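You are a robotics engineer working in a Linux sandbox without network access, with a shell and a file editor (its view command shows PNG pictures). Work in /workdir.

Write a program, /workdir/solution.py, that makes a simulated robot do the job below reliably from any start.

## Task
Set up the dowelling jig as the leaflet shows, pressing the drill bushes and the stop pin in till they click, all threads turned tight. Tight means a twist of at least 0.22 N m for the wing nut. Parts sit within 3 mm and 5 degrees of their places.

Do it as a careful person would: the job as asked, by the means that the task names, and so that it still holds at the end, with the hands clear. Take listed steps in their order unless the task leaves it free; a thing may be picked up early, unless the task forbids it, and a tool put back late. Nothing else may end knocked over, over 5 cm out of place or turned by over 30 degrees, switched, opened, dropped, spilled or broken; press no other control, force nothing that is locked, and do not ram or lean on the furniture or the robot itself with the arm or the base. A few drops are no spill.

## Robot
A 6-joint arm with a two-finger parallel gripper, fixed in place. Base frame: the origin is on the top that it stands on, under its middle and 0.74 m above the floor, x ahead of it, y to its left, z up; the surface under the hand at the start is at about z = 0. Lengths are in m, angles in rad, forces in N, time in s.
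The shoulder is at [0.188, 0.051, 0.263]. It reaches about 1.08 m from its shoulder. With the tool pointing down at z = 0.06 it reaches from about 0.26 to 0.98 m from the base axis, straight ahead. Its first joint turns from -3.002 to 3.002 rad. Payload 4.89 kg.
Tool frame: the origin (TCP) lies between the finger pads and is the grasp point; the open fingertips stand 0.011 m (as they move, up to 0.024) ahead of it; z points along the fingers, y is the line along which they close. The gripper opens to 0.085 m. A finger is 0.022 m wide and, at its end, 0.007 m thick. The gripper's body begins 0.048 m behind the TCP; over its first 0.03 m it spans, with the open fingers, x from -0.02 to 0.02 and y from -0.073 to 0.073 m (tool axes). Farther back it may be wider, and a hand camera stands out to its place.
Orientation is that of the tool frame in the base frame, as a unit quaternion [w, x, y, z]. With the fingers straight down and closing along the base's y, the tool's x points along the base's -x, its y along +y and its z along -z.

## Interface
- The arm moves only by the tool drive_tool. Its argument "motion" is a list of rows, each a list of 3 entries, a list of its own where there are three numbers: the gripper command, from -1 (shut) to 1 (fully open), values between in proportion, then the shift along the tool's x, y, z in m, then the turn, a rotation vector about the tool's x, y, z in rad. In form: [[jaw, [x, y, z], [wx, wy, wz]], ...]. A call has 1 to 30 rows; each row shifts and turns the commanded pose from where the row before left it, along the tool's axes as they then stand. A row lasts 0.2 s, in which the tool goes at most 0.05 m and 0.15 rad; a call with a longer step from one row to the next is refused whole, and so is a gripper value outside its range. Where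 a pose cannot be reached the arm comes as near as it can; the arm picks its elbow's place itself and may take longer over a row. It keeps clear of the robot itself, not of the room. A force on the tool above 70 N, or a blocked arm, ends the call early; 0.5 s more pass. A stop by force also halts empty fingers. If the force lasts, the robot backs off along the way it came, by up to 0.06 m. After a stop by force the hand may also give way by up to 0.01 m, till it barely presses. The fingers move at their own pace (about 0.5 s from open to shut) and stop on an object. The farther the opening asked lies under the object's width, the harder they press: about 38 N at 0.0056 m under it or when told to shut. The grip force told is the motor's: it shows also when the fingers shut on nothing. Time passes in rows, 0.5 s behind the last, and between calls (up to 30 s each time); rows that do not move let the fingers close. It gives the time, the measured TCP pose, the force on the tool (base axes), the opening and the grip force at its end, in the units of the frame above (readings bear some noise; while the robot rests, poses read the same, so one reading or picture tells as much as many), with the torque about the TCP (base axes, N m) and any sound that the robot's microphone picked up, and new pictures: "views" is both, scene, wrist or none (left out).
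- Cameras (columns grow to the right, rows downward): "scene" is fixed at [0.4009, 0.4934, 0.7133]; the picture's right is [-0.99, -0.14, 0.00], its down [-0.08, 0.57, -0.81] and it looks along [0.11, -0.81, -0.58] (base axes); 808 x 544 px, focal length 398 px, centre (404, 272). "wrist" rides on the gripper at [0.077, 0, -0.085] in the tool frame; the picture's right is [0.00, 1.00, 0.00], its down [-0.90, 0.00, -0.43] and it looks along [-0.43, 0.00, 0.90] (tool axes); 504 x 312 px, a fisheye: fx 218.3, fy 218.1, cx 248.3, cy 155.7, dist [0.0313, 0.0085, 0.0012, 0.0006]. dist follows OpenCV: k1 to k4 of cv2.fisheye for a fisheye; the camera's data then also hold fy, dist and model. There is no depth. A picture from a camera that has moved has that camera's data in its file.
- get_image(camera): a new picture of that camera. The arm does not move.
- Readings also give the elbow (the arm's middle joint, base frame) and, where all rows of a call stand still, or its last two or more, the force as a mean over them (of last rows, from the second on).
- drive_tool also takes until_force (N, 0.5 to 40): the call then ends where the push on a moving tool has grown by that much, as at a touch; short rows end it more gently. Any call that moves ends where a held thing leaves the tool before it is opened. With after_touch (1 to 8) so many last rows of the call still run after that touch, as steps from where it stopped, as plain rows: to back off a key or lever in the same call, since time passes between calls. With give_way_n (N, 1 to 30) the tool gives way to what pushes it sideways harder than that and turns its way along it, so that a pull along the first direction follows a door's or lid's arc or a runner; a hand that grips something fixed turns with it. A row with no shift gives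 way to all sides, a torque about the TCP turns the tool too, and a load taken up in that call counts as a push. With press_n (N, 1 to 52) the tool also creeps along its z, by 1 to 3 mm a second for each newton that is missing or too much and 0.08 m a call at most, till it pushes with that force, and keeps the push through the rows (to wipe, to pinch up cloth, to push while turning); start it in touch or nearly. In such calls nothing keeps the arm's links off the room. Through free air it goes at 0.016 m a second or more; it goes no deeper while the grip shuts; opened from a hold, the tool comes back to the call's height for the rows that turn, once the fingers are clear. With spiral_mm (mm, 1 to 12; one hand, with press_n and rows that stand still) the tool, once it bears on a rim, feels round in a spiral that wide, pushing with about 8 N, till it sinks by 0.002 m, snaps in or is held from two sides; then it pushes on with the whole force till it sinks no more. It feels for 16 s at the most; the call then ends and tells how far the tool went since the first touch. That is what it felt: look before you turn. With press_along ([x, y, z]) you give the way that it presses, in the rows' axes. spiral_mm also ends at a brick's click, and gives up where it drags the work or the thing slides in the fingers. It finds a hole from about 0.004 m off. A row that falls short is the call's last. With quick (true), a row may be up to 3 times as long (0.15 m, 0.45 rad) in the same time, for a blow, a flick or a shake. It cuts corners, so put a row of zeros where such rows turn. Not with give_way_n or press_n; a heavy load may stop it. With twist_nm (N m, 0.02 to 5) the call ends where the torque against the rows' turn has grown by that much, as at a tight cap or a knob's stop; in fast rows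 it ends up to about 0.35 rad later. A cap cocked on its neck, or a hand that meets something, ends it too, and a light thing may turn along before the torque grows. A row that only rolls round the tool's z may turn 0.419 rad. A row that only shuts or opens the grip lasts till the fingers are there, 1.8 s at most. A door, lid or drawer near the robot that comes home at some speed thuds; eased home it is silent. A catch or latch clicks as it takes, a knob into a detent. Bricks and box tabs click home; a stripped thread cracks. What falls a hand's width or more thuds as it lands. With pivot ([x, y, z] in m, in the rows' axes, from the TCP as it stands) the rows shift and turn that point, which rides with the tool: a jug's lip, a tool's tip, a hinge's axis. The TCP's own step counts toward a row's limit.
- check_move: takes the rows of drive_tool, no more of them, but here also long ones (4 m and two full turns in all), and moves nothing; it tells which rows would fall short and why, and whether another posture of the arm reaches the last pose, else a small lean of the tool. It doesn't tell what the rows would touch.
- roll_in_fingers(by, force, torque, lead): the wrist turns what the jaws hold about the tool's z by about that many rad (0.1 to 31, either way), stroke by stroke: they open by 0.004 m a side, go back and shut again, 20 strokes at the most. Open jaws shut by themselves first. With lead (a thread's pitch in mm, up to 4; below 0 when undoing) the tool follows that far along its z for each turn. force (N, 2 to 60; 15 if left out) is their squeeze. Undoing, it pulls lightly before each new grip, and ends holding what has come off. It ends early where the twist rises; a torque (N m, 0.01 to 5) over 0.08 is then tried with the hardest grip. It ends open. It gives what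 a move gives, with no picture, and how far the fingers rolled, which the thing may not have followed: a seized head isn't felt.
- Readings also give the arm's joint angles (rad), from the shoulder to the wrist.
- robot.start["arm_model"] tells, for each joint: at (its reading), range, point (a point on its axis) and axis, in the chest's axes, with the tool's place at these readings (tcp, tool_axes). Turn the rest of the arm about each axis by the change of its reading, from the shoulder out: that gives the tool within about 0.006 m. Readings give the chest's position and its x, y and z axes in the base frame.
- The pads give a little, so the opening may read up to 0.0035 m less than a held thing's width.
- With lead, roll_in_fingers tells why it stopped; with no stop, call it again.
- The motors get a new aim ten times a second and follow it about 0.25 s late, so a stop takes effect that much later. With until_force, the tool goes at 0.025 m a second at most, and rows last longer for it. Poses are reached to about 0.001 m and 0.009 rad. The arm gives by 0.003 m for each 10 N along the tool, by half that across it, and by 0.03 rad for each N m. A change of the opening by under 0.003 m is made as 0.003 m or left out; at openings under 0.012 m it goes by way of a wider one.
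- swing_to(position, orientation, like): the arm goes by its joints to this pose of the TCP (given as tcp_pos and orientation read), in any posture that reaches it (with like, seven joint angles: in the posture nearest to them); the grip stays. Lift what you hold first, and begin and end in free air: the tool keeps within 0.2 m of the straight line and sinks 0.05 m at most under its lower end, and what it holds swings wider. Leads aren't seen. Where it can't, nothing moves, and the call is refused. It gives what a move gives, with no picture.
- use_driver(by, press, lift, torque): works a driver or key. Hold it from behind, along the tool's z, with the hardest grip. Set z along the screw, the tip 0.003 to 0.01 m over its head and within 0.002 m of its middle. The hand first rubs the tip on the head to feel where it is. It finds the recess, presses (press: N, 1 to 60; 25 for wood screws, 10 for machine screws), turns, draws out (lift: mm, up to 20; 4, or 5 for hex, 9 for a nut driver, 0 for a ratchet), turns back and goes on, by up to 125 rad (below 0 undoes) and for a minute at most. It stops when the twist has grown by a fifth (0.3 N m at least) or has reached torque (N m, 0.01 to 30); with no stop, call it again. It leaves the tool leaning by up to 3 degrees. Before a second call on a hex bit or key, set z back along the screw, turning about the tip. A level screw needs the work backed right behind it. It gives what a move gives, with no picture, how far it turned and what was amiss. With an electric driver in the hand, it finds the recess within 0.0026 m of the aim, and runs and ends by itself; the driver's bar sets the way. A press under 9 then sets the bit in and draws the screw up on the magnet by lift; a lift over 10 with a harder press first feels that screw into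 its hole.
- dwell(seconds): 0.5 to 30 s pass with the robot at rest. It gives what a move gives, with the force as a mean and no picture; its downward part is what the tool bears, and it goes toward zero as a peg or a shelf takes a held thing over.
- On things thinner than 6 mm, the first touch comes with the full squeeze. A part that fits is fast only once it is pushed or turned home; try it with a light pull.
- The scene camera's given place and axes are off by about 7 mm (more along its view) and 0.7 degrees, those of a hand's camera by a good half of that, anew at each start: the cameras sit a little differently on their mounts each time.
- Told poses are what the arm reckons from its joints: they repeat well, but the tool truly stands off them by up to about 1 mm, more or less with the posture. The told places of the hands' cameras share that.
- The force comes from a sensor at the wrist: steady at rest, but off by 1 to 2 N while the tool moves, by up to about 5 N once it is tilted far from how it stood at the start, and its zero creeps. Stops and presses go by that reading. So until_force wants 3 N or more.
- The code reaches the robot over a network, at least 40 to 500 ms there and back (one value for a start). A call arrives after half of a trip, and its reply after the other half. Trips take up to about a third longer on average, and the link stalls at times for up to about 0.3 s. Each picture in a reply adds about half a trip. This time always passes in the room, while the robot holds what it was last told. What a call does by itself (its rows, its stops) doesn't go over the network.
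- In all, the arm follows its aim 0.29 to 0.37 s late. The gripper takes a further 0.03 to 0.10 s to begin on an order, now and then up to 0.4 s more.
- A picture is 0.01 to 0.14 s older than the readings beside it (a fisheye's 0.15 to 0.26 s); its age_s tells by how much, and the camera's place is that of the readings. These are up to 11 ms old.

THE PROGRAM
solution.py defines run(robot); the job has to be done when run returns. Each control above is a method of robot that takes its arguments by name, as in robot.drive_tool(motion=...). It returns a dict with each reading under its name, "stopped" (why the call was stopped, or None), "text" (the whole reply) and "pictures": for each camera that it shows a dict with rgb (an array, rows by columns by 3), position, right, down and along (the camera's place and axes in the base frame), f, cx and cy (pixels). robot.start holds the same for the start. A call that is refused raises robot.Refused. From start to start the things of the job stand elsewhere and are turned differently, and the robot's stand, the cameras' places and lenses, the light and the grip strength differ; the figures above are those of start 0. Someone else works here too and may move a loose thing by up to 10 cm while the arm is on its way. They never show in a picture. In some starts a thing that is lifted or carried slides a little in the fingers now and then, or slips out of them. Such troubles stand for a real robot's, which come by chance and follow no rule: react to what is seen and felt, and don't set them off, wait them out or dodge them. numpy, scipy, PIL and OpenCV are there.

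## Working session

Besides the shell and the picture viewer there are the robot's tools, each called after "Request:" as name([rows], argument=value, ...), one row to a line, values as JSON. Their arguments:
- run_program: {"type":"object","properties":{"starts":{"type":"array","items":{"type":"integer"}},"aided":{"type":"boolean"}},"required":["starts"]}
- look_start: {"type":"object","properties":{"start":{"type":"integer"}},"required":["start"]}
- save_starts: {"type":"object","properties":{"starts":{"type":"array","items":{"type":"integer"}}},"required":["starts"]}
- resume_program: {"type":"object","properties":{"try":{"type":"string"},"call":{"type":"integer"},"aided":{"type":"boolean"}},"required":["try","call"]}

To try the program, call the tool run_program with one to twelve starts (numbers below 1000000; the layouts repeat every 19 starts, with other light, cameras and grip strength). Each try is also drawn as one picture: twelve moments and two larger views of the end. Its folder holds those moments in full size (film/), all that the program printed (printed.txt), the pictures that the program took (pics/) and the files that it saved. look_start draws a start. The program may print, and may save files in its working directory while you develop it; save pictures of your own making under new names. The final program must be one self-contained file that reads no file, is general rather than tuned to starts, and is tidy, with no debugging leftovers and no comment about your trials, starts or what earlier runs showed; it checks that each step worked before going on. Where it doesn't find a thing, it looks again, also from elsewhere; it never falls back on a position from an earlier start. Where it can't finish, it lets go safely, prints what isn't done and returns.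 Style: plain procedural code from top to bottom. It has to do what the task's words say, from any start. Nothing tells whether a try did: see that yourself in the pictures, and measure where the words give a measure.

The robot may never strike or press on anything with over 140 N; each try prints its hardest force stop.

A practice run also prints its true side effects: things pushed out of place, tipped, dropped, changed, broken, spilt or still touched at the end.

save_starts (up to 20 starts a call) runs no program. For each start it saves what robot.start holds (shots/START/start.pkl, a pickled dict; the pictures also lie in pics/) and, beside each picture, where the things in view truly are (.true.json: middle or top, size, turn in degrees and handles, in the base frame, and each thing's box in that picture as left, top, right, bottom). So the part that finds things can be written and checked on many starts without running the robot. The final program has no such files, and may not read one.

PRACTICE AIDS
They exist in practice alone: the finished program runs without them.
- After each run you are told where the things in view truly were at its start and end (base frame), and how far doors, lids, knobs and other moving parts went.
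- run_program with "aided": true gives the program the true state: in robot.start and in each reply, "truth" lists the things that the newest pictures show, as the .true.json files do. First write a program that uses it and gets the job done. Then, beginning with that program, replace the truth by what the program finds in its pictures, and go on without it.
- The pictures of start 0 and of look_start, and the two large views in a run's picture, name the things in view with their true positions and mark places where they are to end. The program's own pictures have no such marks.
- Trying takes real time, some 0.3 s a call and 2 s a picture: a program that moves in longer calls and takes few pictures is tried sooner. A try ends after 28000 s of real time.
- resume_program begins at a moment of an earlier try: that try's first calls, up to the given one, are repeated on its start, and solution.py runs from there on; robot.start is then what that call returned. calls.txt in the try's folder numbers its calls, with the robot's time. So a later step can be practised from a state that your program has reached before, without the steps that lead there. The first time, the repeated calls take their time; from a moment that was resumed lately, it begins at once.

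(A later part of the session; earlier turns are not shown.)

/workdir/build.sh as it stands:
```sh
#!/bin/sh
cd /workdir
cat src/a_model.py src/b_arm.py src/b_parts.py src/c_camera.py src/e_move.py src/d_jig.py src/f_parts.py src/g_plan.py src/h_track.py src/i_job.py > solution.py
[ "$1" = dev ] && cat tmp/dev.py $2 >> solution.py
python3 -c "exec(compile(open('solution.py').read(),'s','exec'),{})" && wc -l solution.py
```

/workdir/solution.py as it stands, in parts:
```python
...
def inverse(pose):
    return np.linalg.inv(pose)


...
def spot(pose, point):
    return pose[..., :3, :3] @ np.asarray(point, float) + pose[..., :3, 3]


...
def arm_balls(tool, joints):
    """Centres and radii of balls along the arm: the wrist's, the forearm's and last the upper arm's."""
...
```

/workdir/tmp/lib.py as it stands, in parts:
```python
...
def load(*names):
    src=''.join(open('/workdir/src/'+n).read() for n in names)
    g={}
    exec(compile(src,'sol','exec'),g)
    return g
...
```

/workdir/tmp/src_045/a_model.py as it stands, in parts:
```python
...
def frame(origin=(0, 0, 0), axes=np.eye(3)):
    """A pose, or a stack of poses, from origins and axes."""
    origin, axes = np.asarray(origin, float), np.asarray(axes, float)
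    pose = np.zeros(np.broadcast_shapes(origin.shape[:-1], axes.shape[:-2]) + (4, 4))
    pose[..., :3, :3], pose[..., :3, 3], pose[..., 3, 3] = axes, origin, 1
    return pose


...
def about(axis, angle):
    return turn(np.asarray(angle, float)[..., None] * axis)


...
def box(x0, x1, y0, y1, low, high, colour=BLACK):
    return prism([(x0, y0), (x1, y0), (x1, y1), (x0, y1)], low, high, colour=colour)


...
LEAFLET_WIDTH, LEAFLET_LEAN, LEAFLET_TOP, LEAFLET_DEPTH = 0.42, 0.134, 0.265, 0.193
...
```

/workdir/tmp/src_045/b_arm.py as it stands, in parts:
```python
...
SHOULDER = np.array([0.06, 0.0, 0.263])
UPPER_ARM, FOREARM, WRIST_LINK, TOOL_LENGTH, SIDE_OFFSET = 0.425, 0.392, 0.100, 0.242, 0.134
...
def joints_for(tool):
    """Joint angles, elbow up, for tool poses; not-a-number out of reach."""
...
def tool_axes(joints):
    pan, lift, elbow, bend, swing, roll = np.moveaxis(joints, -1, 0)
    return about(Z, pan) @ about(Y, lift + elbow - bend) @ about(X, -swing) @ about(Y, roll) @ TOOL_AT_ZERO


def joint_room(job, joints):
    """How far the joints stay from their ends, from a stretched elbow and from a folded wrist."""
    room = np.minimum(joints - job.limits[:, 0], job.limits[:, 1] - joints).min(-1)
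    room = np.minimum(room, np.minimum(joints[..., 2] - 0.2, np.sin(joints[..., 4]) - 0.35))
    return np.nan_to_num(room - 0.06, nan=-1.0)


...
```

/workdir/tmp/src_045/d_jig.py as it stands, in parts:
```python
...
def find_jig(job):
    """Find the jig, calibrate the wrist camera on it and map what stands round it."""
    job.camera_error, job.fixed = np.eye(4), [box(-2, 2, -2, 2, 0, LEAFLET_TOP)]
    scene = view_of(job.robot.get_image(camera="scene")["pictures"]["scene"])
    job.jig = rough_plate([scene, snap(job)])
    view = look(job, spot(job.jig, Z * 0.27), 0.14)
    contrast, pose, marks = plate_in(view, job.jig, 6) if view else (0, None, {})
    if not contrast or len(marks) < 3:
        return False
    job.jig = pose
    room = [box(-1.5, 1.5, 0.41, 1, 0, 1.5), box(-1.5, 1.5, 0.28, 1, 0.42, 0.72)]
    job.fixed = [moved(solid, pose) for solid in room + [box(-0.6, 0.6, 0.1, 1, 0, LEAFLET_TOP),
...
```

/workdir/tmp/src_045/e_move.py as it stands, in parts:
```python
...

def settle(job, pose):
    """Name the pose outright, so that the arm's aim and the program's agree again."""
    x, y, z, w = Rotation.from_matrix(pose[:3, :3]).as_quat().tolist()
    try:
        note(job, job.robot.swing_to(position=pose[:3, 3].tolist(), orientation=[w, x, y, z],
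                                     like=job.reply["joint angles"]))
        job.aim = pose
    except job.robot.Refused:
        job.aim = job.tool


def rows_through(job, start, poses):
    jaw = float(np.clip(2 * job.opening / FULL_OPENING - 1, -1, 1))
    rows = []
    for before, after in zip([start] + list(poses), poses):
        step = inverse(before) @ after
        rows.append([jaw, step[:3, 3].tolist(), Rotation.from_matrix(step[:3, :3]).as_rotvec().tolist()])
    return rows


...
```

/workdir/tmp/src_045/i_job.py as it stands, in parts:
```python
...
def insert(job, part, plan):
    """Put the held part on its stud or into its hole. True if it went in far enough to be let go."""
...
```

```bash
cd /workdir && python3 - <<'EOF'
import re
p='src/b_arm.py'; s=open(p).read()
s=s.replace('''def joint_room(job, joints):''','''def tool_at(joints):
    pan, lift, elbow, bend = joints[:4]
    wrist = (UPPER_ARM * about(Y, lift) @ Z + FOREARM * about(Y, lift + elbow) @ Z
             + WRIST_LINK * about(Y, lift + elbow - bend) @ X + SIDE_OFFSET * Y)
    return frame(SHOULDER + about(Z, pan) @ wrist, tool_axes(joints)) @ frame(Z * TOOL_LENGTH)


def joint_room(job, joints):''')
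open(p,'w').write(s)
p='src/e_move.py'; s=open(p).read()
s=s.replace('''def settle(job, pose):''','''def settle(job, pose, posture=None):''')
s=s.replace('''like=job.reply["joint angles"]))''','''like=posture or job.reply["joint angles"]))''')
s=s.replace('''def rows_through(job, start, poses):''','''def right_the_wrist(job):
    """Bring a wrist that stands turned over into the posture that the arm's model assumes."""
    joints = np.delete(job.reply["joint angles"], 2)
    if joints[4] < 0:
        for step in np.linspace(joints, joints_for(job.tool), 8)[1:]:
            settle(job, tool_at(step), np.insert(step, 2, 0).tolist())
            if job.reply["stopped"]:
                break


def rows_through(job, start, poses):''')
open(p,'w').write(s)
p='src/d_jig.py'; s=open(p).read()
s=s.replace('''    job.camera_error, job.fixed = np.eye(4), [box(-2, 2, -2, 2, 0, LEAFLET_TOP)]
''','''    right_the_wrist(job)
    job.camera_error, job.fixed = np.eye(4), [box(-2, 2, -2, 2, 0, LEAFLET_TOP)]
''')
open(p,'w').write(s)
EOF
cat src/b_parts.py src/c_camera.py src/f_parts.py src/g_plan.py src/h_track.py
```

```text
# ---------------------------------------------------------------- the loose parts' models

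UPRIGHT, LYING, UPSIDE_DOWN = about(X, [0, np.pi / 2, np.pi])
ANY_YAW = frame(axes=about(Z, np.arange(24) * np.pi / 12))
BUSHES = [("red", RED, -BUSH_X, 0.012), ("yellow", YELLOW, 0, 0.014), ("blue", BLUE, BUSH_X, 0.016)]
WING = [(0.0075, 0.0015), (0.0115, 0.0015), (0.021, 0.0115), (0.021, 0.021), (0.015, 0.022), (0.0075, 0.0115)]


def edges_of(solids, spacing):
    """Points along the edges of solids, as columns: point, direction, the two faces' normals, the solid's number."""
    rows = []
    for number, solid in enumerate(solids):
        sides = len(solid.corners) // 2
        for i in range(sides):
            after = (i + 1) % sides
            for a, b, faces in ((i, after, [i, sides]), (i + sides, after + sides, [i, sides + 1]),
                                (after, after + sides, [i, after])):
                run = solid.corners[b] - solid.corners[a]
                count = int(np.ceil(np.linalg.norm(run) / spacing)) if np.linalg.norm(run) > 0.0005 else 0
                rows += [np.r_[solid.corners[a] + run * (k + 0.5) / count, run / count,
                               solid.normals[faces].ravel(), number] for k in range(count)]
    return np.array(rows)


def new_hold(closing, width, lines, cost=0.0, square=True, fine=1, clear_of=()):
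    """Tool poses, in a part's frame, whose pads cover some of each contact line, and what each pose costs.

    The fingers close along `closing` down to `width`. Only a square hold sets the part true enough to fit it.
    """
    lines = np.array(lines, float).reshape(-1, 2, 3)
    run = lines[0, 0] - lines[0, 1]
    axes, length = np.array([np.cross(closing, unit(run)), closing, unit(run)]).T, np.linalg.norm(run)
    lean, aside, depth = (value.ravel() for value in np.meshgrid(
        np.arange(0, 6.28, np.pi / 12 / fine), np.arange(-12, 13, 3 / fine) / 1000, np.arange(1, 22, 2 / fine) / 1000))
    tip = tip_reach(width)
    tools = frame(lines.mean((0, 1)), about(closing, lean) @ axes) @ frame(np.c_[aside, 0 * aside, depth - tip])
    points = apply(inverse(tools), np.linspace(lines[:, 0], lines[:, 1], 15).reshape(-1, 3))
    inside = np.minimum(PAD_HALF - np.abs(points[..., 0]), tip - points[..., 2]).reshape(len(tools), 15, -1)
    bite = length * np.clip(inside / 0.004, 0, 1).mean(1).min(1)
    costs = cost + 2.5 * np.maximum(1 - bite / min(length, 0.014), 0) ** 1.5 + 5 * np.abs(aside)
    good = bite > 0.005 / fine
    for solid, ball in product(clear_of, hand_balls(width)):
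        good &= gap_to(solid, spot(tools, ball[:3])) > ball[3] + 0.001
    return SimpleNamespace(tools=tools[good], costs=costs[good], leans=lean[good], width=width, square=square)


def new_kind(name, solids, paint, rests, signs, holds, alike=ANY_YAW, shank=0.0, proud=0.0, spacing=0.004,
             releases=None):
    """A kind of part: its solids and the discs painted on them, the ways (axes, doubt) it can rest on a flat top,
    the blobs (colour, radius, height) by which it catches the eye, its holds, the turns that leave it the same,
    and the ways (axes, cost) in which it may be let go on the bench."""
    hull = np.vstack([solid.corners for solid in solids])
    middle = (hull.min(0) + hull.max(0)) / 2

    def standing(axes):
        return frame(-Z * (hull @ axes[2]).min() - (axes @ middle) * (1, 1, 0), axes)

    return SimpleNamespace(name=name, solids=solids, looks=solids + paint, middle=middle, signs=signs, holds=holds,
                           rests=[(standing(axes), doubt) for axes, doubt in rests], alike=alike, shank=shank,
                           releases=[(standing(axes), cost) for axes, cost in releases or rests[:1]], proud=proud,
                           edges=edges_of(solids + paint, spacing), hull=edges_of(solids, 0.015)[:, :3],
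                           radius=np.linalg.norm(hull - middle, axis=1).max(), height=hull[:, 2].max())


def bore(diameter, height, at=(0, 0)):
    return [cylinder(diameter, z - 0.0002, z + 0.0002, at, BORE, 12) for z in (0, height)]


def odd_hold(solids, closing):
    """A hold by the ends or over the corners, for getting a lying part out of a narrow place."""
    outline = np.vstack([solid.corners[np.abs(solid.corners[:, 1]) < 0.002] for solid in solids]) * (1, 0, 1)
    reach, across = outline @ closing, np.cross(Y, closing)
    low, high = (outline[np.abs(reach - end) < 0.0003].mean(0) for end in (reach.min(), reach.max()))
    half = max(abs((high - low) @ across) / 2, 0.003)
    return new_hold(closing, np.ptp(reach), (low + high) / 2 + np.outer((-half, half), across), 0.6 + 100 * half, False)


def wing_hold(boss):
    """A hold on one wing of a nut by its edges, for getting the nut out of a narrow place."""
    along = about(Y, 0.69) @ Z
    closing = np.cross(Y, along)
    return new_hold(closing, 0.0113, 0.0033 * closing + np.outer((0.019, 0.029), along), 1.0, False, 2, [boss])


def tip_hold(skew):
    """A hold on a wing nut from tip to tip, with its wings that much askew between the pads."""
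    closing, corner = about(Z, skew) @ X, np.array([0.021, 0.0015 * np.sign(skew), 0])
    lines = [[side * corner + Z * height for height in (0.0115, 0.021)] for side in (1, -1)]
    return new_hold(closing, 2 * corner @ closing, lines, 3.7 * abs(skew), skew == 0, 2)


def plug_kind(name, colour, shank, head, hollow, proud, signs):
    """A part with a steel shank under a wider head, each (diameter, length), that stands proud until it clicks."""
    height = shank[1] + head[1]
    solids = [cylinder(shank[0], 0, shank[1], colour=STEEL), cylinder(head[0], shank[1], height, colour=colour)]
    tipped = about(X, np.arctan2(shank[1], (head[0] - shank[0]) / 2))
    holds = [new_hold(X, head[0], [Z * shank[1], Z * height])]
    holds += [odd_hold(solids, closing) for closing in about(Y, -np.arange(1, 8) * np.pi / 8) @ X]
    rests = [(LYING, 0), (UPRIGHT, 0.02), (UPSIDE_DOWN, 0.03), (tipped, 0.05)]
    releases = [(about(X, np.pi / 2 + lean), 3 * lean) for lean in (0, 0.26, 0.52)]
    return new_kind(name, solids, bore(hollow, height) if hollow else [], rests, signs, holds, shank=shank[1],
                    proud=proud, releases=releases)


RISER = new_kind("riser", [cylinder(0.028, 0, 0.024, colour=WALNUT)], bore(0.009, 0.024),
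                 [(UPRIGHT, 0), (LYING, 0.02)], [(BORE, 0.004, 0.024), (BORE, 0.012, 0.012)],
                 [new_hold(X, 0.028, [0 * Z, 0.024 * Z])],
                 np.vstack([ANY_YAW, ANY_YAW @ frame(0.024 * Z, UPSIDE_DOWN)]))
BAR = new_kind("guide bar", [box(-0.13, 0.13, -0.018, 0.018, 0, 0.022, WOOD)],
               [cylinder(shank + 0.017, 0.0219, 0.0221, (x, 0), colour, 16) for _, colour, x, shank in BUSHES]
               + sum([bore(shank + 0.0006, 0.022, (x, 0)) for _, _, x, shank in BUSHES], [])
               + bore(0.0094, 0.022, (-STUD_X, 0)) + bore(0.0094, 0.022, (STUD_X, 0)),
               [(UPRIGHT, 0), (LYING, 0.02), (UPSIDE_DOWN, 0.04), (LYING.T, 0.04)], [(YELLOW, 0.015, 0.022)],
               [new_hold(side * Y, 0.036, [(x, 0, 0), (x, 0, 0.022)], 12 * abs(x))
                for x in (0, -0.025, 0.025, -0.05, 0.05) for side in (1, -1)], ANY_YAW[:1], spacing=0.012)
NUT_SOLIDS = [cylinder(0.018, 0, 0.011, colour=STEEL)]
NUT_SOLIDS += [prism(WING, -0.0015, 0.0015, frame(axes=about(Z, a) @ LYING), STEEL) for a in (0, np.pi)]
NUT_TIPPED, NUT_ROLL = about(X, 2.15), 0.3
NUT_RESTS = [(LYING @ about(Z, roll), 0) for roll in (0, NUT_ROLL, -NUT_ROLL)]
NUT_RESTS += [(UPRIGHT, 0.02), (NUT_TIPPED, 0.035), (UPSIDE_DOWN, 0.09)]
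NUT_HOLDS = [tip_hold(skew) for skew in (0, NUT_ROLL, -NUT_ROLL)]
NUT_HOLDS += [new_hold(Y, 0.018, [0 * Z, 0.011 * Z], 0.3), wing_hold(NUT_SOLIDS[0])]
NUT_HOLDS += [odd_hold(NUT_SOLIDS, closing) for closing in (Z, about(Y, 0.39) @ X)]
NUT_RELEASES = [(about(X, lean), 4 * lean ** 2) for lean in (0, 0.26, 0.4, 0.53, 0.66)] + [(LYING, 7), (NUT_TIPPED, 10)]
NUT = new_kind("wing nut", NUT_SOLIDS, bore(0.008, 0.011), NUT_RESTS, [(STEEL, 0.014, 0.009)], NUT_HOLDS,
               ANY_YAW[::12], proud=0.007, releases=NUT_RELEASES)
PIN = plug_kind("stop pin", BLACK, (0.01, 0.014), (0.018, 0.024), 0, 0.005,
                [(STEEL, 0.005, 0.009), (BLACK, 0.009, 0.012)])
BUSH_KINDS = [plug_kind(name + " bush", colour, (shank, 0.02), (shank + 0.012, 0.012), shank - 0.006, 0.0015,
                        [(colour, 0.011, 0.02)]) for name, colour, _, shank in BUSHES]


# ---------------------------------------------------------------- pictures

def tone(rgb):
    """Colour as lightness, redness and yellowness, in which the light's strength and cast only add an offset."""
    return np.log(np.asarray(rgb, np.float32) + 8) @ np.float32([[0.17, 1.3, 0], [0.17, -1.3, 1], [0.17, 0, -1]])


def view_of(picture):
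    """A picture with its camera's told pose and lens."""
    axes = Rotation.from_matrix(np.array([picture["right"], picture["down"], picture["along"]]).T).as_matrix()
    rgb = np.asarray(picture["rgb"], np.float32)
    told = frame(picture["position"], axes)
    return SimpleNamespace(log=np.log(rgb + 8), tone=blur(tone(rgb), 0.6), lit=np.ones(rgb.shape[:2], np.float32),
                           told=told, pose=told, hand=[], dist=picture.get("dist"),
                           focal=np.array([picture["f"], picture.get("fy", picture["f"])]),
                           centre=np.array([picture["cx"], picture["cy"]]))


def project(view, points, pose=None):
    """Pixel (column, row) of points."""
    pose = view.pose if pose is None else pose
    local = (points - pose[:3, 3]) @ pose[:3, :3]
    if view.dist is None:
        return view.centre + view.focal * local[..., :2] / np.maximum(local[..., 2:], 1e-3)
    radius = np.hypot(local[..., 0], local[..., 1]) + 1e-9
    angle = np.arctan2(radius, local[..., 2])
    bent = angle * np.polyval(np.r_[view.dist[::-1], 1], angle * angle)
    return view.centre + view.focal * local[..., :2] * (bent / radius)[..., None]


def sample(image, pixels):
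    """Values of an image at pixels; zero outside it."""
    flat = pixels.reshape(-1, pixels.shape[-2], 2).astype(np.float32)
    values = cv2.remap(image, flat, None, cv2.INTER_LINEAR, borderMode=cv2.BORDER_CONSTANT)
    return values.reshape(pixels.shape[:-1] + image.shape[2:])


def blur(image, sigma):
    return cv2.GaussianBlur(image, (0, 0), sigma)


def grid(pose, half_x, half_y, step):
    """Points on a pose's xy plane, as rows (y) by columns (x)."""
    xs, ys = np.meshgrid(np.arange(-half_x, half_x + step / 2, step), np.arange(-half_y, half_y + step / 2, step))
    return apply(pose, np.stack([xs, ys, 0 * xs], -1))


# ---------------------------------------------------------------- finding the loose parts

def in_sight(view, centre, radius, solids):
    """Those solids that may stand before or behind a ball in this view."""
    eye = view.pose[:3, 3]
    ray = eye + np.arange(0, np.linalg.norm(centre - eye) + 0.1, 0.01)[:, None] * unit(centre - eye)
    return [solid for solid in solids + view.hand if gap_to(solid, ray).min() < radius + 0.01]


def probes(kind, pose, view, scene):
    """Pairs of points, in the part's frame, to both sides of each edge that the view shows, and their due contrast."""
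    eye, edges = view.pose[:3, 3], kind.edges
    sight = unit(spot(inverse(pose), eye) - edges[:, :3])
    facing = np.einsum("nij,nj->ni", edges[:, 6:12].reshape(-1, 2, 3), sight) > 0
    sharp = (edges[:, 6:9] * edges[:, 9:12]).sum(1) < 0.5
    shown = (facing[:, 0] != facing[:, 1]) | (facing.all(1) & sharp)
    edges, sight, facing = edges[shown], sight[shown], facing[shown]
    across = np.cross(edges[:, 3:6], sight)
    length = np.minimum(np.linalg.norm(across, axis=1), 0.004)
    across = unit(across) * np.sign((across * (edges[:, 6:9] + edges[:, 9:12])).sum(1))[:, None]
    reach = 1.3 * np.linalg.norm(eye - spot(pose, kind.middle)) / view.focal[0]
    pairs = edges[:, :3] + reach * np.array([-across, across])
    solids = [moved(solid, pose) for solid in kind.looks] + scene
    points = apply(pose, pairs.reshape(-1, 3))
    number, share, normal = (value.reshape((2, -1) + value.shape[1:]) for value in first_hit(eye, points, solids))
    tones = tone([solid.colour for solid in solids] + [BENCH])[number]
    tones[..., 0] -= 0.5 * (1 - np.maximum(normal[..., 2], 0))
    due = tones[0] - tones[1]
    covered = (share < 0.98) & (number != edges[:, 12])
    keep = (number[0] == edges[:, 12]) & ~covered[1] & (sample(view.lit, project(view, points))
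                                                       .reshape(2, -1).min(0) > 0.99)
    weight = length * np.minimum(np.linalg.norm(due, axis=1) / 0.4, 1) * keep
    return pairs[:, weight > 0], due[weight > 0], weight[weight > 0]


def match(kind, poses, views, sets):
    """How well the pictures show the due contrasts at each pose, from -1 to 1; hidden edges count as unseen."""
    total, weights = np.zeros(len(poses)), 0.8 * kind.radius * len(views)
    for view, (pairs, due, weight) in zip(views, sets):
        if len(weight):
            tones = sample(view.tone, project(view, apply(poses, pairs.reshape(-1, 3))))
            seen = tones[:, :len(weight)] - tones[:, len(weight):]
            size = np.linalg.norm(due, axis=1)
            total += ((seen * due).sum(-1) / np.sqrt((seen ** 2).sum(-1) + (0.6 * size) ** 2)) @ (weight / size)
            weights += weight.sum()
    return total / weights


def nudged(pose, centre, moves):
    """The pose after moves (shift and turn about the centre, six numbers each)."""
    return frame(centre + moves[..., :3], turn(moves[..., 3:])) @ shifted(pose, -centre)


def refine(kind, pose, views, solids, freedom):
    """Match and pose after a search along the rows of `freedom`, each a shift and turn of the size expected."""
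    scenes = [in_sight(view, spot(pose, kind.middle), kind.radius, solids) for view in views]
    draws = np.random.default_rng(0).normal(size=(8, 40 * len(freedom), len(freedom)))
    for draw, scale in zip(draws, (1, 0.8, 0.6, 0.45, 0.3, 0.2, 0.14, 0.1)):
        sets = [probes(kind, pose, view, scene) for view, scene in zip(views, scenes)]
        moves = np.vstack([np.zeros(6), scale * draw @ freedom])
        scores = match(kind, nudged(pose, spot(pose, kind.middle), moves), views, sets)
        pose = nudged(pose, spot(pose, kind.middle), moves[np.argsort(-scores)[:4]].mean(0))
    return match(kind, pose[None], views, sets)[0], pose


def on_flat(kind, size):
    """The freedom of a part that rests on a flat top."""
    return np.diag([size, size, 0, 0, 0, size / kind.radius])[[0, 1, 5]]


def in_air(kind, size):
    return np.diag([size] * 3 + [size / kind.radius] * 2 + [size / kind.radius])


def search(kind, place, views, solids, span):
    """Best match and pose of a part that rests, in any of its ways, near a place on a flat top."""
    scenes = [in_sight(view, place, kind.radius + span, solids) for view in views]
    step = 0.007 * min(np.linalg.norm(view.pose[:3, 3] - place) for view in views) + 0.0003
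< truncated lines 258-327 >
...f by_rings(place, views):
    """Poses of the guide bar over a place, at several rolls, that put its painted rings where those colours show."""
    def strength(colour, points):
        return np.prod([sample(blur(showing(view, colour), 7), project(view, points)) for view in views], 0).ravel()

    points = grid(frame(place * (1, 1, 0)), 0.03, 0.03, 0.001).reshape(-1, 1, 3) + np.arange(100)[:, None] * Z / 1000
    middle = points.reshape(-1, 3)[strength(YELLOW, points).argmax()]
    axes = about(Z, np.radians(np.arange(360)))[:, None] @ about(Y, np.radians(np.arange(-25, 26)))
    along = BUSH_X * axes[..., 0]
    best = axes.reshape(-1, 3, 3)[(strength(RED, middle - along) * strength(BLUE, middle + along)).argmax()]
    return frame(middle, best @ about(X, np.linspace(-0.9, 0.9, 7))) @ frame(-Z * BAR.height)


def best_views(views, place, solids, count):
    """The nearest views that show the place."""
    place = place + Z * 0.02
    views = [view for view in views if sample(view.lit, project(view, place[None]))[0] > 0.99
             and not hidden(view.pose[:3, 3], place, solids)[0]]
    return sorted(views, key=lambda view: np.linalg.norm(view.pose[:3, 3] - place))[:count]


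# ---------------------------------------------------------------- choosing grasps

LIFT = 0.06
GRASP_LEVELS = [(0.006, 0.004), (0.004, 0.0025), (0.0025, 0.001)]


def obstacles(job, without=None):
    """The fixed things and all parts whose places are known, but for the one in the hand."""
    parts = [part for part in job.parts if part.pose is not None and part is not job.held and part is not without]
    return job.fixed + [moved(solid, part.pose) for part in parts for solid in part.kind.solids]


def floor_of(job, part):
    """Height of the flat top on which the part lies."""
    return ground(spot(part.pose, part.kind.middle), obstacles(job, part))[2]


def lowest_tip(tools, opening):
    """Height of the fingertips' lowest corner."""
    return (tools[..., 2, 3] + tools[..., 2, 2] * tip_reach(opening) - np.abs(tools[..., 2, 0]) * PAD_HALF
            - np.abs(tools[..., 2, 1]) * (opening / 2 + 0.007))


def pose_costs(job, tools, width, solids, level, floor=0.0):
    """Cost of working at each tool pose with the fingers a little wider than `width`; endless without room."""
    slack, margin = level
    tilt, above = np.arccos(np.clip(-tools[..., 2, 2], -1, 1)), lowest_tip(tools, width) - floor
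    solids = [shrunk(solid, margin) if solid.corners[:, 2].max() < floor + 0.002 else solid for solid in solids]
    tall = [solid for solid in solids if solid.corners[:, 2].max() > floor + LIFT - 0.002]

    def rooms(poses, opening, near):
        return np.concatenate([clearance(job, chunk, opening, near) for chunk in np.array_split(poses, 8)])

    able = (tilt < 1.1) & (above > 0.0002)
    able[able] = rooms(shifted(tools[able], Z * LIFT), FULL_OPENING, tall) > 0.002
    room = rooms(tools[able], width + 2 * slack, solids)
    ease = np.minimum(joint_room(job, joints_for(tools[able])), 0.4) + 100 * np.minimum(above[able], 0.003)
    costs = np.full(tilt.shape, np.inf)
    costs[able] = np.where(room < margin, np.inf, 1.3 * tilt[able] ** 2 - 60 * np.minimum(room, 0.006) - ease)
    return costs


def short_of_seat(kind, grips, width):
    """How far above its seat a part held so is let go, for the fingertips to stay clear of the jig."""
    return np.maximum(kind.shank + 0.0045 - lowest_tip(grips, width), kind.proud)


def seat_costs(kind, grips, width):
    short = short_of_seat(kind, grips, width)
    return np.where(short < (0.6 * kind.shank or 0.0075), 50 * short, np.inf)


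def goal_costs(job, part, goals, grips, width, level):
    """Tool poses and their costs, goals by grips, for bringing the part to its seat or onto the bench."""
    tools, costs = goals.poses[:, None] @ grips, goals.costs[:, None]
    if goals is part.seats:
        tools = shifted(tools, short_of_seat(part.kind, grips, width)[:, None] * Z)
        costs = costs + seat_costs(part.kind, grips, width)
    return tools, costs + pose_costs(job, tools, width, obstacles(job, part), level)


def bench_places(job, part):
    """Poses in which the part could be let go on free bench before the jig, where the arm moves easily."""
    kind, solids = part.kind, obstacles(job, part)
    spots = grid(job.jig @ frame((0, -0.17, 0)), 0.3, 0.06, 0.03).reshape(-1, 3)
    room = np.min([gap_to(solid, spots + Z * 0.008) for solid in solids], 0)
    merit = 6 * np.minimum(room, 0.09) - np.abs(np.linalg.norm(spots - SHOULDER * (1, 1, 0), axis=1) - 0.55)
    stands = (frame(spots[np.argsort(-merit)[[0, 5]]])[:, None] @ ANY_YAW[::2]).reshape(-1, 4, 4)
    ways = [(pose @ spin, cost) for pose, cost in kind.releases for spin in ANY_YAW[::24 if kind is BAR else 12]]
    poses = np.concatenate([stands @ pose for pose, _ in ways])
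    costs = np.repeat([float(cost) for _, cost in ways], len(stands))
    free = np.min([gap_to(solid, apply(poses, kind.hull)).min(1) for solid in solids], 0) > 0.012
    return SimpleNamespace(poses=poses[free], costs=costs[free])


def shortlist(hold, costs):
    """The numbers of the hold's cheapest grips at each lean."""
    order = np.argsort(costs)[:np.isfinite(costs).sum()]
    return np.array([index for lean in np.unique(hold.leans) for index in order[hold.leans[order] == lean][:6]], int)


def plan_grasp(job, part):
    """The best grasp that lets the part go straight to its seat, or else to a better place on the bench."""
    kind, bench, picks = part.kind, bench_places(job, part), {}
    solids = obstacles(job, part) + [shrunk(moved(solid, part.pose), 0.001) for solid in kind.solids]
    for level, goals in ((0, part.seats), (1, part.seats), (0, bench), (1, bench), (2, bench)):
        plans = []
        for number, hold in enumerate(kind.holds):
            if not (hold.square or goals is bench) or not len(goals.poses):
                continue
            tools = part.pose @ kind.alike[:, None] @ hold.tools
            if (number, level) not in picks:
                picks[number, level] = hold.costs + pose_costs(job, tools, hold.width, solids, GRASP_LEVELS[level],
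                                                               floor_of(job, part))
            costs = picks[number, level] + sum(tried is hold for tried, _ in part.failed[1:])
            for _, failed in part.failed:
                apart = np.abs(tools - failed)
                costs[(apart[..., :3, :3].max((-1, -2)) < 0.3) & (apart[..., :3, 3].max(-1) < 0.015)] = np.inf
            best = costs.min(0)
            grips = shortlist(hold, best if goals is bench else best + seat_costs(kind, hold.tools, hold.width))
            if len(grips):
                totals = best[grips] + goal_costs(job, part, goals, hold.tools[grips], hold.width,
                                                  GRASP_LEVELS[level])[1].min(0)
                grip = grips[totals.argmin()]
                plans.append((totals.min(), SimpleNamespace(
                    spin=kind.alike[costs[:, grip].argmin()], grip=hold.tools[grip], hold=hold,
                    opening=hold.width + 2 * GRASP_LEVELS[level][0], direct=goals is part.seats)))
        if plans and np.isfinite(min(plans, key=first)[0]):
            return min(plans, key=first)[1]
    return None


# ---------------------------------------------------------------- keeping track of the parts

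FAINT, SURE = 0.24, 0.36
AROUND = [(-0.07, -0.04, 0), (0.07, -0.04, 0), (0, 0.07, 0)]
SURVEYS = [(0.34, [(-0.39, -0.2), (-0.39, 0.1), (-0.13, 0.11), (-0.13, -0.2), (0.13, -0.2), (0.13, 0.11),
                   (0.39, 0.1), (0.39, -0.2)]),
           (0.26, [(x, y) for x in (0.52, 0.26, 0, -0.26, -0.52) for y in (-0.27, -0.06, 0.12)])]


def middle_of(part):
    return spot(part.pose, part.kind.middle)


def survey(job, distance, places):
    """Pictures from above of places on the bench."""
    views = [look(job, place + Z * 0.015, distance) for place in ground(np.array(places), job.fixed)]
    return [view for view in views if view]


def bench_survey(job, number):
    distance, places = SURVEYS[number]
    return survey(job, distance, [spot(job.jig, (x, y, 0)) for x, y in places])


def at_any_angle(kind, pose, views, solids):
    """Match and pose of a part that may lean on something. Its x axis is made level where its shape allows."""
    for size in (0.005, 0.002):
        score, pose = refine(kind, pose, views, solids, in_air(kind, size))
    body = apply(pose, kind.hull[kind.hull[:, 2] > kind.shank - 0.001])
    if min(gap_to(solid, body).min() for solid in solids) < -0.006:
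        return 0, None
    if len(kind.alike) > 2:
        pose = pose @ frame(axes=about(Z, np.arctan2(-pose[2, 0], pose[2, 1])))
    return score - 0.04, pose


def sighting(part, place, views, solids, span):
    """Best match and pose of the part near a place. Once handled, it may lie aslant or have lodged in the jig."""
    kind, guesses = part.kind, []
    found = search(kind, place, views, solids, span)
    if found[0] < SURE and part.in_hand is not None:
        if kind is BAR:
            guesses = by_rings(place, views)
        elif place[2] > 0.01:
            guesses = [max((search(kind, np.r_[place[:2], height], views, solids, span)
                            for height in np.linspace(PLATE_TOP, BAR_TOP, 7)), key=first)[1]]
    return max([found] + [at_any_angle(kind, pose, views, solids) for pose in guesses if pose is not None], key=first)


def candidates(job, part, views):
    """Poses, the likeliest first, where these views may show the part."""
    kind, solids, found = part.kind, obstacles(job, part), []
    for place in hints(job, kind, views, solids)[:3 if kind is BAR else 7 * len(kind.signs) + 2]:
        near = best_views(views, place, solids, 3)
        if near:
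            found.append(sighting(part, place, near, solids, 0.008 if kind is BAR else 0.018))
            if found[-1][0] > 0.5:
                break
    return [pose for score, pose in sorted(found, key=first, reverse=True) if score > FAINT]


def close_look(job, part, place, views, along=None):
    """One more picture of a place: slanted so that the hand's shadow falls aside, or low along a level line."""
    toward = unit((job.tool[:3, 3] - place) * (1, 1, 0) + 0.001 * X)
    aside = 0.45 * toward if along is None else np.copysign(0.9, along @ toward) * along
    view = look(job, place, 0.25 if part.kind is BAR else 0.18, Z + aside, unlike=views)
    return views + [view] if view else views


def inspect(job, part, pose):
    """Match, pose and pictures from close looks where the part is thought to be.

    A part that seems to lie aslant gets a further look from the side.
    """
    kind, solids, views, along = part.kind, obstacles(job, part), [], None
    middle = spot(pose, kind.middle)
    place = ground(middle, solids)
    for count in (1, 2, 3):
        views = close_look(job, part, np.maximum(middle, place + Z * 0.012), views, along)
        score, found = sighting(part, place, views, solids, 0.006 if kind is BAR else 0.012) if views else (0, None)
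        if views and count > 1 and score < SURE:
            score, found = max((score, found), at_any_angle(kind, pose if found is None else found, views, solids),
                               key=first)
        if score < min(0.1 * count, FAINT):
            return 0, None, []
        if count > 1 and np.abs(found[2, :3]).max() < 0.999:
            along = found[:3, np.abs(found[2, :3]).argmin()]
        elif count > 1 and score > SURE:
            break
    return score, found, views


def likely_poses(job, part, last):
    """Where to look for a part: where it was, then near there, then all over the bench."""
    if last is not None:
        yield last
        part.pose = None
        near = apply(frame(spot(last, part.kind.middle), job.jig[:3, :3]), AROUND)
        yield from candidates(job, part, survey(job, 0.27, near))[:3]
    for number in range(len(SURVEYS)):
        yield from candidates(job, part, bench_survey(job, number))[:3]


def locate(job, part):
    """Find the part and measure its pose; one left in its hole is felt for later. False if it shows nowhere."""
    if part.pose is not None and part.in_hand is not None:
        near_seat = np.linalg.norm((middle_of(part) - part.seat[:3, 3])[:2]) < 0.02
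        if on_seat(part) if part.kind.shank else near_seat and measure_on_seat(job, part):
            return True
    best = FAINT, None, []
    for pose in likely_poses(job, part, part.pose):
        best = max(best, inspect(job, part, pose), key=first)
        if best[0] > SURE:
            break
    _, part.pose, part.views = best
    return part.pose is not None


def check_neighbours(job, part):
    """Find again any loose part near this one that the last pictures no longer show in its place."""
    for other in job.parts:
        if other is not part and not other.fitted and other.pose is not None:
            solids = obstacles(job, other)
            views = best_views(part.views, middle_of(other), solids, 3)
            if views and np.linalg.norm(middle_of(other) - middle_of(part)) < 0.15 + other.kind.radius:
                if refine(other.kind, other.pose, views, solids, on_flat(other.kind, 0.001))[0] < FAINT:
                    locate(job, other)


def map_parts(job):
    """Give every part a first pose, so that the hand can keep clear of them all."""
    views = list(job.views) + bench_survey(job, 0)
    order = [BAR] + BUSH_KINDS + [NUT, PIN, RISER]
    for part in sorted(job.parts, key=lambda part: [kind is part.kind for kind in order].index(True)):
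        part.pose = next(iter(candidates(job, part, views)), None)
    for part in job.parts:
        if part.pose is None:
            locate(job, part)


def on_seat(part):
    """Whether the part's known pose is on its stud or in its hole."""
    off = inverse(part.seat) @ part.pose @ part.kind.alike
    near = (np.hypot(off[:, 0, 3], off[:, 1, 3]) < 0.004) & (off[:, 2, 3] < 0.012) & (off[:, 2, 2] > 0.98)
    return bool((near & (off[:, 0, 0] > 0.99)).any() if part.kind is BAR else near.any())


def measure_on_seat(job, part):
    """Whether the part shows on its stud; its pose then has the height and turn that it shows."""
    kind, solids, views = part.kind, obstacles(job, part), [snap(job)]
    freedom = np.diag([0.0004, 0.0004, 0.002, 0, 0, 0.15 if kind is NUT else 0.002])[[0, 1, 2, 5]]
    guesses = [part.seat @ frame(Z * height, about(Z, yaw)) for height in (0, 0.006, 0.012)
               for yaw in np.arange(8 if kind is NUT else 1) * np.pi / 8]
    for count in (1, 2, 3):
        score, pose = max((refine(kind, guess, views, solids, freedom) for guess in guesses), key=first)
        if score > (SURE if count == 1 else FAINT):
            part.pose, part.views = pose, views
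            return True
        if count < 3:
            views = close_look(job, part, spot(part.seat, Z * (kind.height + 0.008)), views)
    return False
```

```bash
cd /workdir && grep -n "70 N\|force on the tool" runs/045_start9510/log.txt | cut -c1-250; tail -25 runs/045_start9510/log.txt | cut -c1-220
```

```text
28: 158   261s    . {'until_force': 5} z 48.1 F [0.0, -0.4, 1.2] Tz 0.01 w 27.6 q 2.53 stopped in row 24: the force on the tool changed by as much as was asked
45: 227   384s    . {'until_force': 4} z 28.0 F [0.9, -1.3, 0.1] Tz 0.07 w 41.8 q 1.96 stopped in row 12: the force on the tool changed by as much as was asked
51: 263   453s    . {'until_force': 4} z 32.6 F [-0.2, -0.8, 0.7] Tz -0.04 w 11.5 q 1.24 stopped in row 12: the force on the tool changed by as much as was asked
57: 295   510s    . {'until_force': 5} z 97.0 F [0.2, -0.3, 1.5] Tz 0.02 w 41.5 q -1.93 stopped in row 9: the force on the tool changed by as much as was asked
62: 360   659s    . {'until_force': 4} z 109.2 F [0.3, -0.5, 2.0] Tz 0.02 w 31.9 q 0.94 stopped in row 9: the force on the tool changed by as much as was asked
75: 397   728s    . {'until_force': 5} z 22.6 F [-0.1, -1.2, 3.0] Tz 0.06 w 54.2 q -2.46 stopped in row 19: the force on the tool changed by as much as was asked
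78: 409   753s    . {'until_force': 5} z 97.2 F [0.5, -1.4, 1.1] Tz 0.08 w 41.8 q -2.59 stopped in row 9: the force on the tool changed by as much as was asked
83: 474   901s    . {'until_force': 4} z 109.1 F [0.0, -0.1, 1.9] Tz -0.01 w 31.9 q 0.72 stopped in row 9: the force on the tool changed by as much as was asked
104: 534  1010s     . {'until_force': 4} z 101.6 F [-0.2, -0.2, 2.0] Tz -0.02 w 0.0 q 0.11 stopped in row 21: the force on the tool changed by as much as was asked
116: 566  1068s    . {'until_force': 4} z 32.0 F [-0.2, 0.1, 1.6] Tz -0.03 w 25.1 q 0.56 stopped in row 12: the force on the tool changed by as much as was asked
123: 607  1139s     . {'until_force': 4} z 101.8 F [0.1, -0.2, 1.3] Tz -0.02 w 0.0 q 0.06 stopped in row 21: the force on the tool changed by as much as was asked
136: 649  1210s     . {'until_force': 4} z 101.5 F [0.4, -1.1, 2.6] Tz -0.02 w 0.0 q 0.00 stopped in row 21: the force on the tool changed by as much as was asked
145: 673  1249s    . {'until_force': 5} z 26.1 F [-0.1, -1.0, 1.7] Tz -0.07 w 30.1 q -2.69 stopped in row 19: the force on the tool changed by as much as was asked
148: 682  1267s    . {'until_force': 5} z 52.8 F [-0.7, 1.2, 2.2] Tz 0.16 w 18.0 q -0.52 stopped in row 8: the force on the tool changed by as much as was asked
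152: 692  1293s     . {'until_force': 4} z 71.7 F [0.4, -1.2, 1.8] Tz -0.02 w 0.0 q 0.45 stopped in row 20: the force on the tool changed by as much as was asked
154: 694  1300s     . {'press_n': 28} z 66.2 F [-0.1, -0.7, 2.9] Tz -0.03 w 0.0 q 0.45 stopped in row 4: the force on the tool passed its limit at 70 N (the readings are from af heard: snap
 633  1188s   pick blue bush True J[ 59.8 120.9  75.1] tilt 0 sc 0.55
 639  1195s    carried True held True
 641  1199s   insert blue bush True J[47.7 24.1 63.6] tilt 0 
 649  1210s     . {'until_force': 4} z 101.5 F [0.4, -1.1, 2.6] Tz -0.02 w 0.0 q 0.00 stopped in row 21: the force on the tool changed by as much as was asked
 650  1214s     . {'press_n': 15} z 101.4 F [0.1, 1.6, 16.3] Tz -0.02 w 0.0 q 0.00 
 651  1216s     . {'press_n': 28} z 100.2 F [-2.7, 4.8, 26.8] Tz -0.04 w 0.0 q 0.00  heard: snap
 653  1222s    press_on blue bush True J[47.7 24.1 63.6] tilt 0 
 653  1222s   press_home blue bush True J[48. 24. 60.] tilt 0 
 653  1222s  fit blue bush True J[48. 24. 60.] tilt 0 
 653  1222s  > fit stop pin
 663  1234s    inspect stop pin 0.48 n2 J[ -43.3 -187.8    9. ] tilt 90
 663  1234s   plan_grasp stop pin direct True hold 0 tilt 30/60 open 12  
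 673  1249s    . {'until_force': 5} z 26.1 F [-0.1, -1.0, 1.7] Tz -0.07 w 30.1 q -2.69 stopped in row 19: the force on the tool changed by as much as was asked
 676  1258s   pick stop pin True J[ -43.1 -187.9   69.1] tilt 90 sc 0.49
 680  1266s    carried True held True
 682  1267s    . {'until_force': 5} z 52.8 F [-0.7, 1.2, 2.2] Tz 0.16 w 18.0 q -0.52 stopped in row 8: the force on the tool changed by as much as was asked
 683  1269s    . {'press_n': 8} z 51.6 F [-1.2, 1.3, 4.7] Tz 0.23 w 18.0 q -0.52 
 684  1271s    . {'press_n': 8, 'spiral_mm': 4} z 45.0 F [0.1, -0.7, 2.9] Tz 0.19 w 18.0 q -0.47 stopped in row 3: it sank and bears again, or is held from two sides the tool went since the first touch: [-0.0001, 0.001, 
 684  1280s   insert stop pin True J[-59.4 -33.6  27.7] tilt 2 
 692  1293s     . {'until_force': 4} z 71.7 F [0.4, -1.2, 1.8] Tz -0.02 w 0.0 q 0.45 stopped in row 20: the force on the tool changed by as much as was asked
 693  1298s     . {'press_n': 15} z 71.6 F [-0.3, 0.3, 14.4] Tz -0.02 w 0.0 q 0.45 
 694  1300s     . {'press_n': 28} z 66.2 F [-0.1, -0.7, 2.9] Tz -0.03 w 0.0 q 0.45 stopped in row 4: the force on the tool passed its limit at 70 N (the readings are from af heard: snap
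 696  1305s    press_on stop pin True J[-59.4 -33.6  27.7] tilt 2 
 696  1305s   press_home stop pin True J[-60. -33.  23.] tilt 0 
 696  1305s  fit stop pin True J[-60. -33.  23.] tilt 0 
```

```bash
cd /workdir && grep -h -o "passed its limit at [0-9]* N" runs/*/log.txt runs/*/printed.txt | sort | uniq -c; for f in runs/0[34]*_start*/log.txt; do grep -B3 "press_on stop pin True" $f | grep snap | cut -c1-130 | sed "s|^|$(dirname $f | cut -c6-) |"; done | awk '{print $1,$6,$10,$11,$12}' | awk '{print $2}' | sort | uniq -c; grep -l "passed its limit" runs/*/log.txt runs/*/printed.txt
```

```text
      1 passed its limit at 70 N
      4 15}
     35 28}
      2 40}
runs/045_start9510/log.txt
```

```bash
cd /workdir && sed -n 70,150p src/f_parts.py; ./build.sh && cat > tmp/unused.py <<'EOF'
import ast,collections
src=open('solution.py').read(); t=ast.parse(src)
loads=collections.Counter(n.id for n in ast.walk(t) if isinstance(n,ast.Name) and isinstance(n.ctx,ast.Load))
top=[]
for n in t.body:
    if isinstance(n,ast.FunctionDef): top.append(n.name)
    elif isinstance(n,ast.Assign): top+=[x.id for x in ast.walk(n) if isinstance(x,ast.Name) and isinstance(x.ctx,ast.Store)]
    elif isinstance(n,(ast.Import,ast.ImportFrom)): top+=[a.asname or a.name for a in n.names]
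print('unused top:',[x for x in top if not loads[x]])
for f in ast.walk(t):
    if isinstance(f,ast.FunctionDef):
        l={n.id for n in ast.walk(f) if isinstance(n,ast.Name) and isinstance(n.ctx,ast.Load)}
        s={n.id for n in ast.walk(f) if isinstance(n,ast.Name) and isinstance(n.ctx,ast.Store)}|{a.arg for a in f.args.args}
        if s-l-{'_'}: print(f.name,s-l-{'_'})
attrs=collections.Counter(n.attr for n in ast.walk(t) if isinstance(n,ast.Attribute) and isinstance(n.ctx,ast.Load))
kw={k.arg for n in ast.walk(t) if isinstance(n,ast.Call) and getattr(n.func,'id','')=='SimpleNamespace' for k in n.keywords}
print('unused attrs',[k for k in kw if k and not attrs[k]])
print('long',[i+1 for i,l in enumerate(src.splitlines()) if len(l)>120])
EOF
python3 tmp/unused.py; python3 - <<'EOF'
import numpy as np
exec(open('/workdir/solution.py').read())
q=np.array([-2.05216, 0.73112, 0.5222, 4.39369, -1.57097, 1.08943])
print(tool_at(q).round(4)); q1=joints_for(tool_at(q)); print(q1, tool_at(q1).round(4))
for s in np.linspace(q,q1,8): print(s.round(2), tool_at(s)[:3,3].round(3))
EOF
```

```text
def in_air(kind, size):
    return np.diag([size] * 3 + [size / kind.radius] * 2 + [size / kind.radius])


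def search(kind, place, views, solids, span):
    """Best match and pose of a part that rests, in any of its ways, near a place on a flat top."""
    scenes = [in_sight(view, place, kind.radius + span, solids) for view in views]
    step = 0.007 * min(np.linalg.norm(view.pose[:3, 3] - place) for view in views) + 0.0003
    shifts = grid(np.eye(4), span, span, step).reshape(-1, 3)
    shifts = frame(shifts[np.linalg.norm(shifts, axis=1) <= span + step])
    found = [(0, None)]
    in_hole = [(frame(-Z * kind.shank), 0)] if kind.shank and place[2] > 0.01 else []
    for resting, doubt in in_hole + kind.rests:
        round_about = abs(resting[2, 2]) > 0.99 and kind not in (NUT, BAR)
        count = 1 if round_about else 96 if kind is BAR else 20
        best = []
        for yaw in np.arange(count) * 2 * np.pi / count:
            pose = frame(place, about(Z, yaw)) @ resting
            sets = [probes(kind, pose, view, scene) for view, scene in zip(views, scenes)]
            scores = match(kind, shifts @ pose, views, sets)
            best.append((scores.max(), shifts[scores.argmax()] @ pose))
        score, pose = refine(kind, max(best, key=first)[1], views, solids, on_flat(kind, step))
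        body = apply(pose, kind.hull)
        if min(gap_to(solid, body[body[:, 2] > place[2] + 0.003]).min() for solid in solids) > -0.004:
            found.append((score - doubt, pose))
    return max(found, key=first)


def ground(points, solids):
    """The points lowered onto the low solid or the bench beneath them."""
    heights = np.zeros(points.shape[:-1])
    for solid in solids:
        top = solid.corners[:, 2].max()
        if top < 0.07 and np.ptp(solid.corners[:, :2], axis=0).max() > 0.1:
            under = gap_to(solid, points * (1, 1, 0) + Z * (top - 0.003)) < 0
            heights[under] = np.maximum(heights[under], top)
    return points * (1, 1, 0) + heights[..., None] * Z


def roundness(image, sigma):
    """How strongly an image bulges at each point in its flattest direction: edges and lines give nothing."""
    image = blur(np.float32(image), sigma)
    xx, yy, xy = (cv2.Sobel(image, -1, dx, dy, scale=sigma ** 2 / 4) for dx, dy in ((2, 0), (0, 2), (1, 1)))
    return -(xx + yy) / 2 - np.hypot((xx - yy) / 2, xy)


def showing(view, colour):
    """How much each pixel stands out from its surroundings toward that colour."""
    due = unit(tone(colour) - tone(BENCH))
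    levels = np.uint8(np.clip(40 * (view.tone - tone(BENCH)) + 128, 0, 255))
    seen = (np.float32(levels) - cv2.medianBlur(levels, 45)) / 40
    along = seen @ due
    return np.maximum(along - 0.5 * np.linalg.norm(seen - along[..., None] * due, axis=-1), 0)


def hints(job, kind, views, solids):
    """Places, the likeliest first, where the views agree on one of the kind's signs."""
    step = 0.0025
    places = ground(grid(job.jig @ frame((0, -0.04, 0)), 0.66, 0.38, step), solids)
    found = []
    for colour, radius, height in kind.signs:
        total, weights = np.zeros(places.shape[:2]), np.full(places.shape[:2], 0.15)
        for view in views:
            eye, pixels = view.pose[:3, 3], project(view, places + Z * height)
            distance = np.linalg.norm(places - eye, axis=-1)
            weight = (sample(view.lit, pixels) > 0.99) * (distance < 0.55) * (0.3 / distance) ** 2
            weight[weight > 0] *= ~hidden(eye, places[weight > 0] + Z * height, solids)
            blobs = roundness(sample(showing(view, colour), pixels) * (weight > 0), 0.7 * radius / step)
            total += weight * np.sqrt(np.maximum(blobs, 0))
            weights += weight
        strength = np.float32(total / weights)
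        peaks = (strength == cv2.dilate(strength, np.ones((15, 15)))) & (strength > 0.03)
        found += list(enumerate(places[peaks][np.argsort(-strength[peaks])]))
    return [place for _, place in sorted(found, key=first)
            if min(gap_to(solid, place + Z * 0.008) for solid in solids) > 0.003]


def by_rings(place, views):
    """Poses of the guide bar over a place, at several rolls, that put its painted rings where those colours show."""
    def strength(colour, points):
1649 solution.py
unused top: ['_', '_', '_', '_']
unused attrs []
long []
[[-1.000e+00 -0.000e+00  4.000e-04 -7.860e-02]
 [-0.000e+00  1.000e+00  1.200e-03 -5.547e-01]
 [-4.000e-04  1.200e-03 -1.000e+00  4.599e-01]
 [ 0.000e+00  0.000e+00  0.000e+00  1.000e+00]]
[-2.05216     0.15269255  1.36976484  1.52123473  1.57097    -2.05216265] [[-1.000e+00 -0.000e+00  4.000e-04 -7.860e-02]
 [-0.000e+00  1.000e+00  1.200e-03 -5.547e-01]
 [-4.000e-04  1.200e-03 -1.000e+00  4.599e-01]
 [ 0.000e+00  0.000e+00  0.000e+00  1.000e+00]]
[-2.05  0.73  0.52  4.39 -1.57  1.09] [-0.079 -0.555  0.46 ]
[-2.05  0.65  0.64  3.98 -1.12  0.64] [ 0.064 -0.508  0.557]
[-2.05  0.57  0.76  3.57 -0.67  0.19] [ 0.148 -0.529  0.699]
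[-2.05  0.48  0.89  3.16 -0.22 -0.26] [ 0.153 -0.621  0.804]
[-2.05  0.4   1.01  2.75  0.22 -0.71] [ 0.097 -0.727  0.804]
[-2.05  0.32  1.13  2.34  0.67 -1.15] [ 0.021 -0.772  0.7  ]
[-2.05  0.24  1.25  1.93  1.12 -1.6 ] [-0.04  -0.708  0.557]
[-2.05  0.15  1.37  1.52  1.57 -2.05] [-0.079 -0.555  0.46 ]
```

```bash
cd /workdir && python3 - <<'EOF'
p='src/e_move.py'; s=open(p).read()
a=s.index('def right_the_wrist'); b=s.index('def rows_through')
s=s[:a]+'''def right_the_wrist(job):
    """Bring a wrist that stands turned over into the posture that the arm's model assumes.

    It turns with the hand held out sideways, so that it sweeps little room.
    """
    joints, due = np.delete(job.reply["joint angles"], 2), joints_for(job.tool)
    if joints[4] < 0:
        for step in (np.r_[joints[:4], -0.25, joints[5]], np.r_[due[:4], -0.25, due[5]], due):
            settle(job, tool_at(step), np.insert(step, 2, 0).tolist())
            if job.reply["stopped"]:
                break


'''+s[b:]
open(p,'w').write(s)
p='src/f_parts.py'; s=open(p).read()
s=s.replace("[size] * 3 + [size / kind.radius] * 2 + [size / kind.radius]","[size] * 3 + [size / kind.radius] * 3")
open(p,'w').write(s)
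EOF
./build.sh; python3 - <<'EOF'
import numpy as np, pickle
np.set_printoptions(precision=3,suppress=True)
exec(open('/workdir/solution.py').read())
d=pickle.load(open('/workdir/runs/045_start9517/job.pkl','rb')); J=inverse(d['jig']); print(d['jig'])
q=np.array([-2.05216, 0.73112, 0.5222, 4.39369, -1.57097, 1.08943]); due=joints_for(tool_at(q))
st=[q,np.r_[q[:4],-.25,q[5]],np.r_[due[:4],-.25,due[5]],due]
for a,b in zip(st,st[1:]):
    for s in np.linspace(a,b,5): T=tool_at(s); print(s, spot(J,T[:3,3]), spot(J@T,-Z*TOOL_LENGTH), spot(J, arm_balls(T,s)[0][6]))
EOF
```

```text
1652 solution.py
[[-0.707 -0.707  0.     0.26 ]
 [ 0.707 -0.707  0.    -0.588]
 [ 0.     0.     1.     0.   ]
 [ 0.     0.     0.     1.   ]]
[-2.052  0.731  0.522  4.394 -1.571  1.089] [0.263 0.216 0.46 ] [0.263 0.216 0.702] [0.361 0.352 0.702]
[-2.052  0.731  0.522  4.394 -1.241  1.089] [0.188 0.192 0.473] [0.263 0.216 0.702] [0.361 0.352 0.702]
[-2.052  0.731  0.522  4.394 -0.91   1.089] [0.121 0.172 0.511] [0.263 0.216 0.702] [0.361 0.352 0.702]
[-2.052  0.731  0.522  4.394 -0.58   1.089] [0.07  0.155 0.569] [0.263 0.216 0.702] [0.361 0.352 0.702]
[-2.052  0.731  0.522  4.394 -0.25   1.089] [0.039 0.146 0.642] [0.263 0.216 0.702] [0.361 0.352 0.702]
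[-2.052  0.731  0.522  4.394 -0.25   1.089] [0.039 0.146 0.642] [0.263 0.216 0.702] [0.361 0.352 0.702]
[-2.052  0.587  0.734  3.676 -0.25   0.304] [0.055 0.094 0.743] [0.266 0.205 0.785] [0.373 0.312 0.714]
[-2.052  0.442  0.946  2.957 -0.25  -0.481] [0.054 0.1   0.819] [0.26  0.227 0.818] [0.387 0.267 0.718]
[-2.052  0.297  1.158  2.239 -0.25  -1.267] [0.043 0.133 0.828] [0.254 0.243 0.785] [0.403 0.216 0.715]
[-2.052  0.153  1.37   1.521 -0.25  -2.052] [0.039 0.146 0.762] [0.263 0.216 0.702] [0.421 0.161 0.702]
[-2.052  0.153  1.37   1.521 -0.25  -2.052] [0.039 0.146 0.762] [0.263 0.216 0.702] [0.421 0.161 0.702]
[-2.052  0.153  1.37   1.521  0.205 -2.052] [0.037 0.145 0.653] [0.263 0.216 0.702] [0.421 0.161 0.702]
[-2.052  0.153  1.37   1.521  0.66  -2.052] [0.081 0.159 0.553] [0.263 0.216 0.702] [0.421 0.161 0.702]
[-2.052  0.153  1.37   1.521  1.116 -2.052] [0.161 0.184 0.485] [0.263 0.216 0.702] [0.421 0.161 0.702]
[-2.052  0.153  1.37   1.521  1.571 -2.052] [0.263 0.216 0.46 ] [0.263 0.216 0.702] [0.421 0.161 0.702]
```

```bash
cd /workdir && ./build.sh dev && python3 -c "print([s%19 for s in (11400,11402,11403,11404,11407,11411,11415,11417,11406,11405,11408)])"
```

```text
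1776 solution.py
[0, 2, 3, 4, 7, 11, 15, 17, 6, 5, 8]
```

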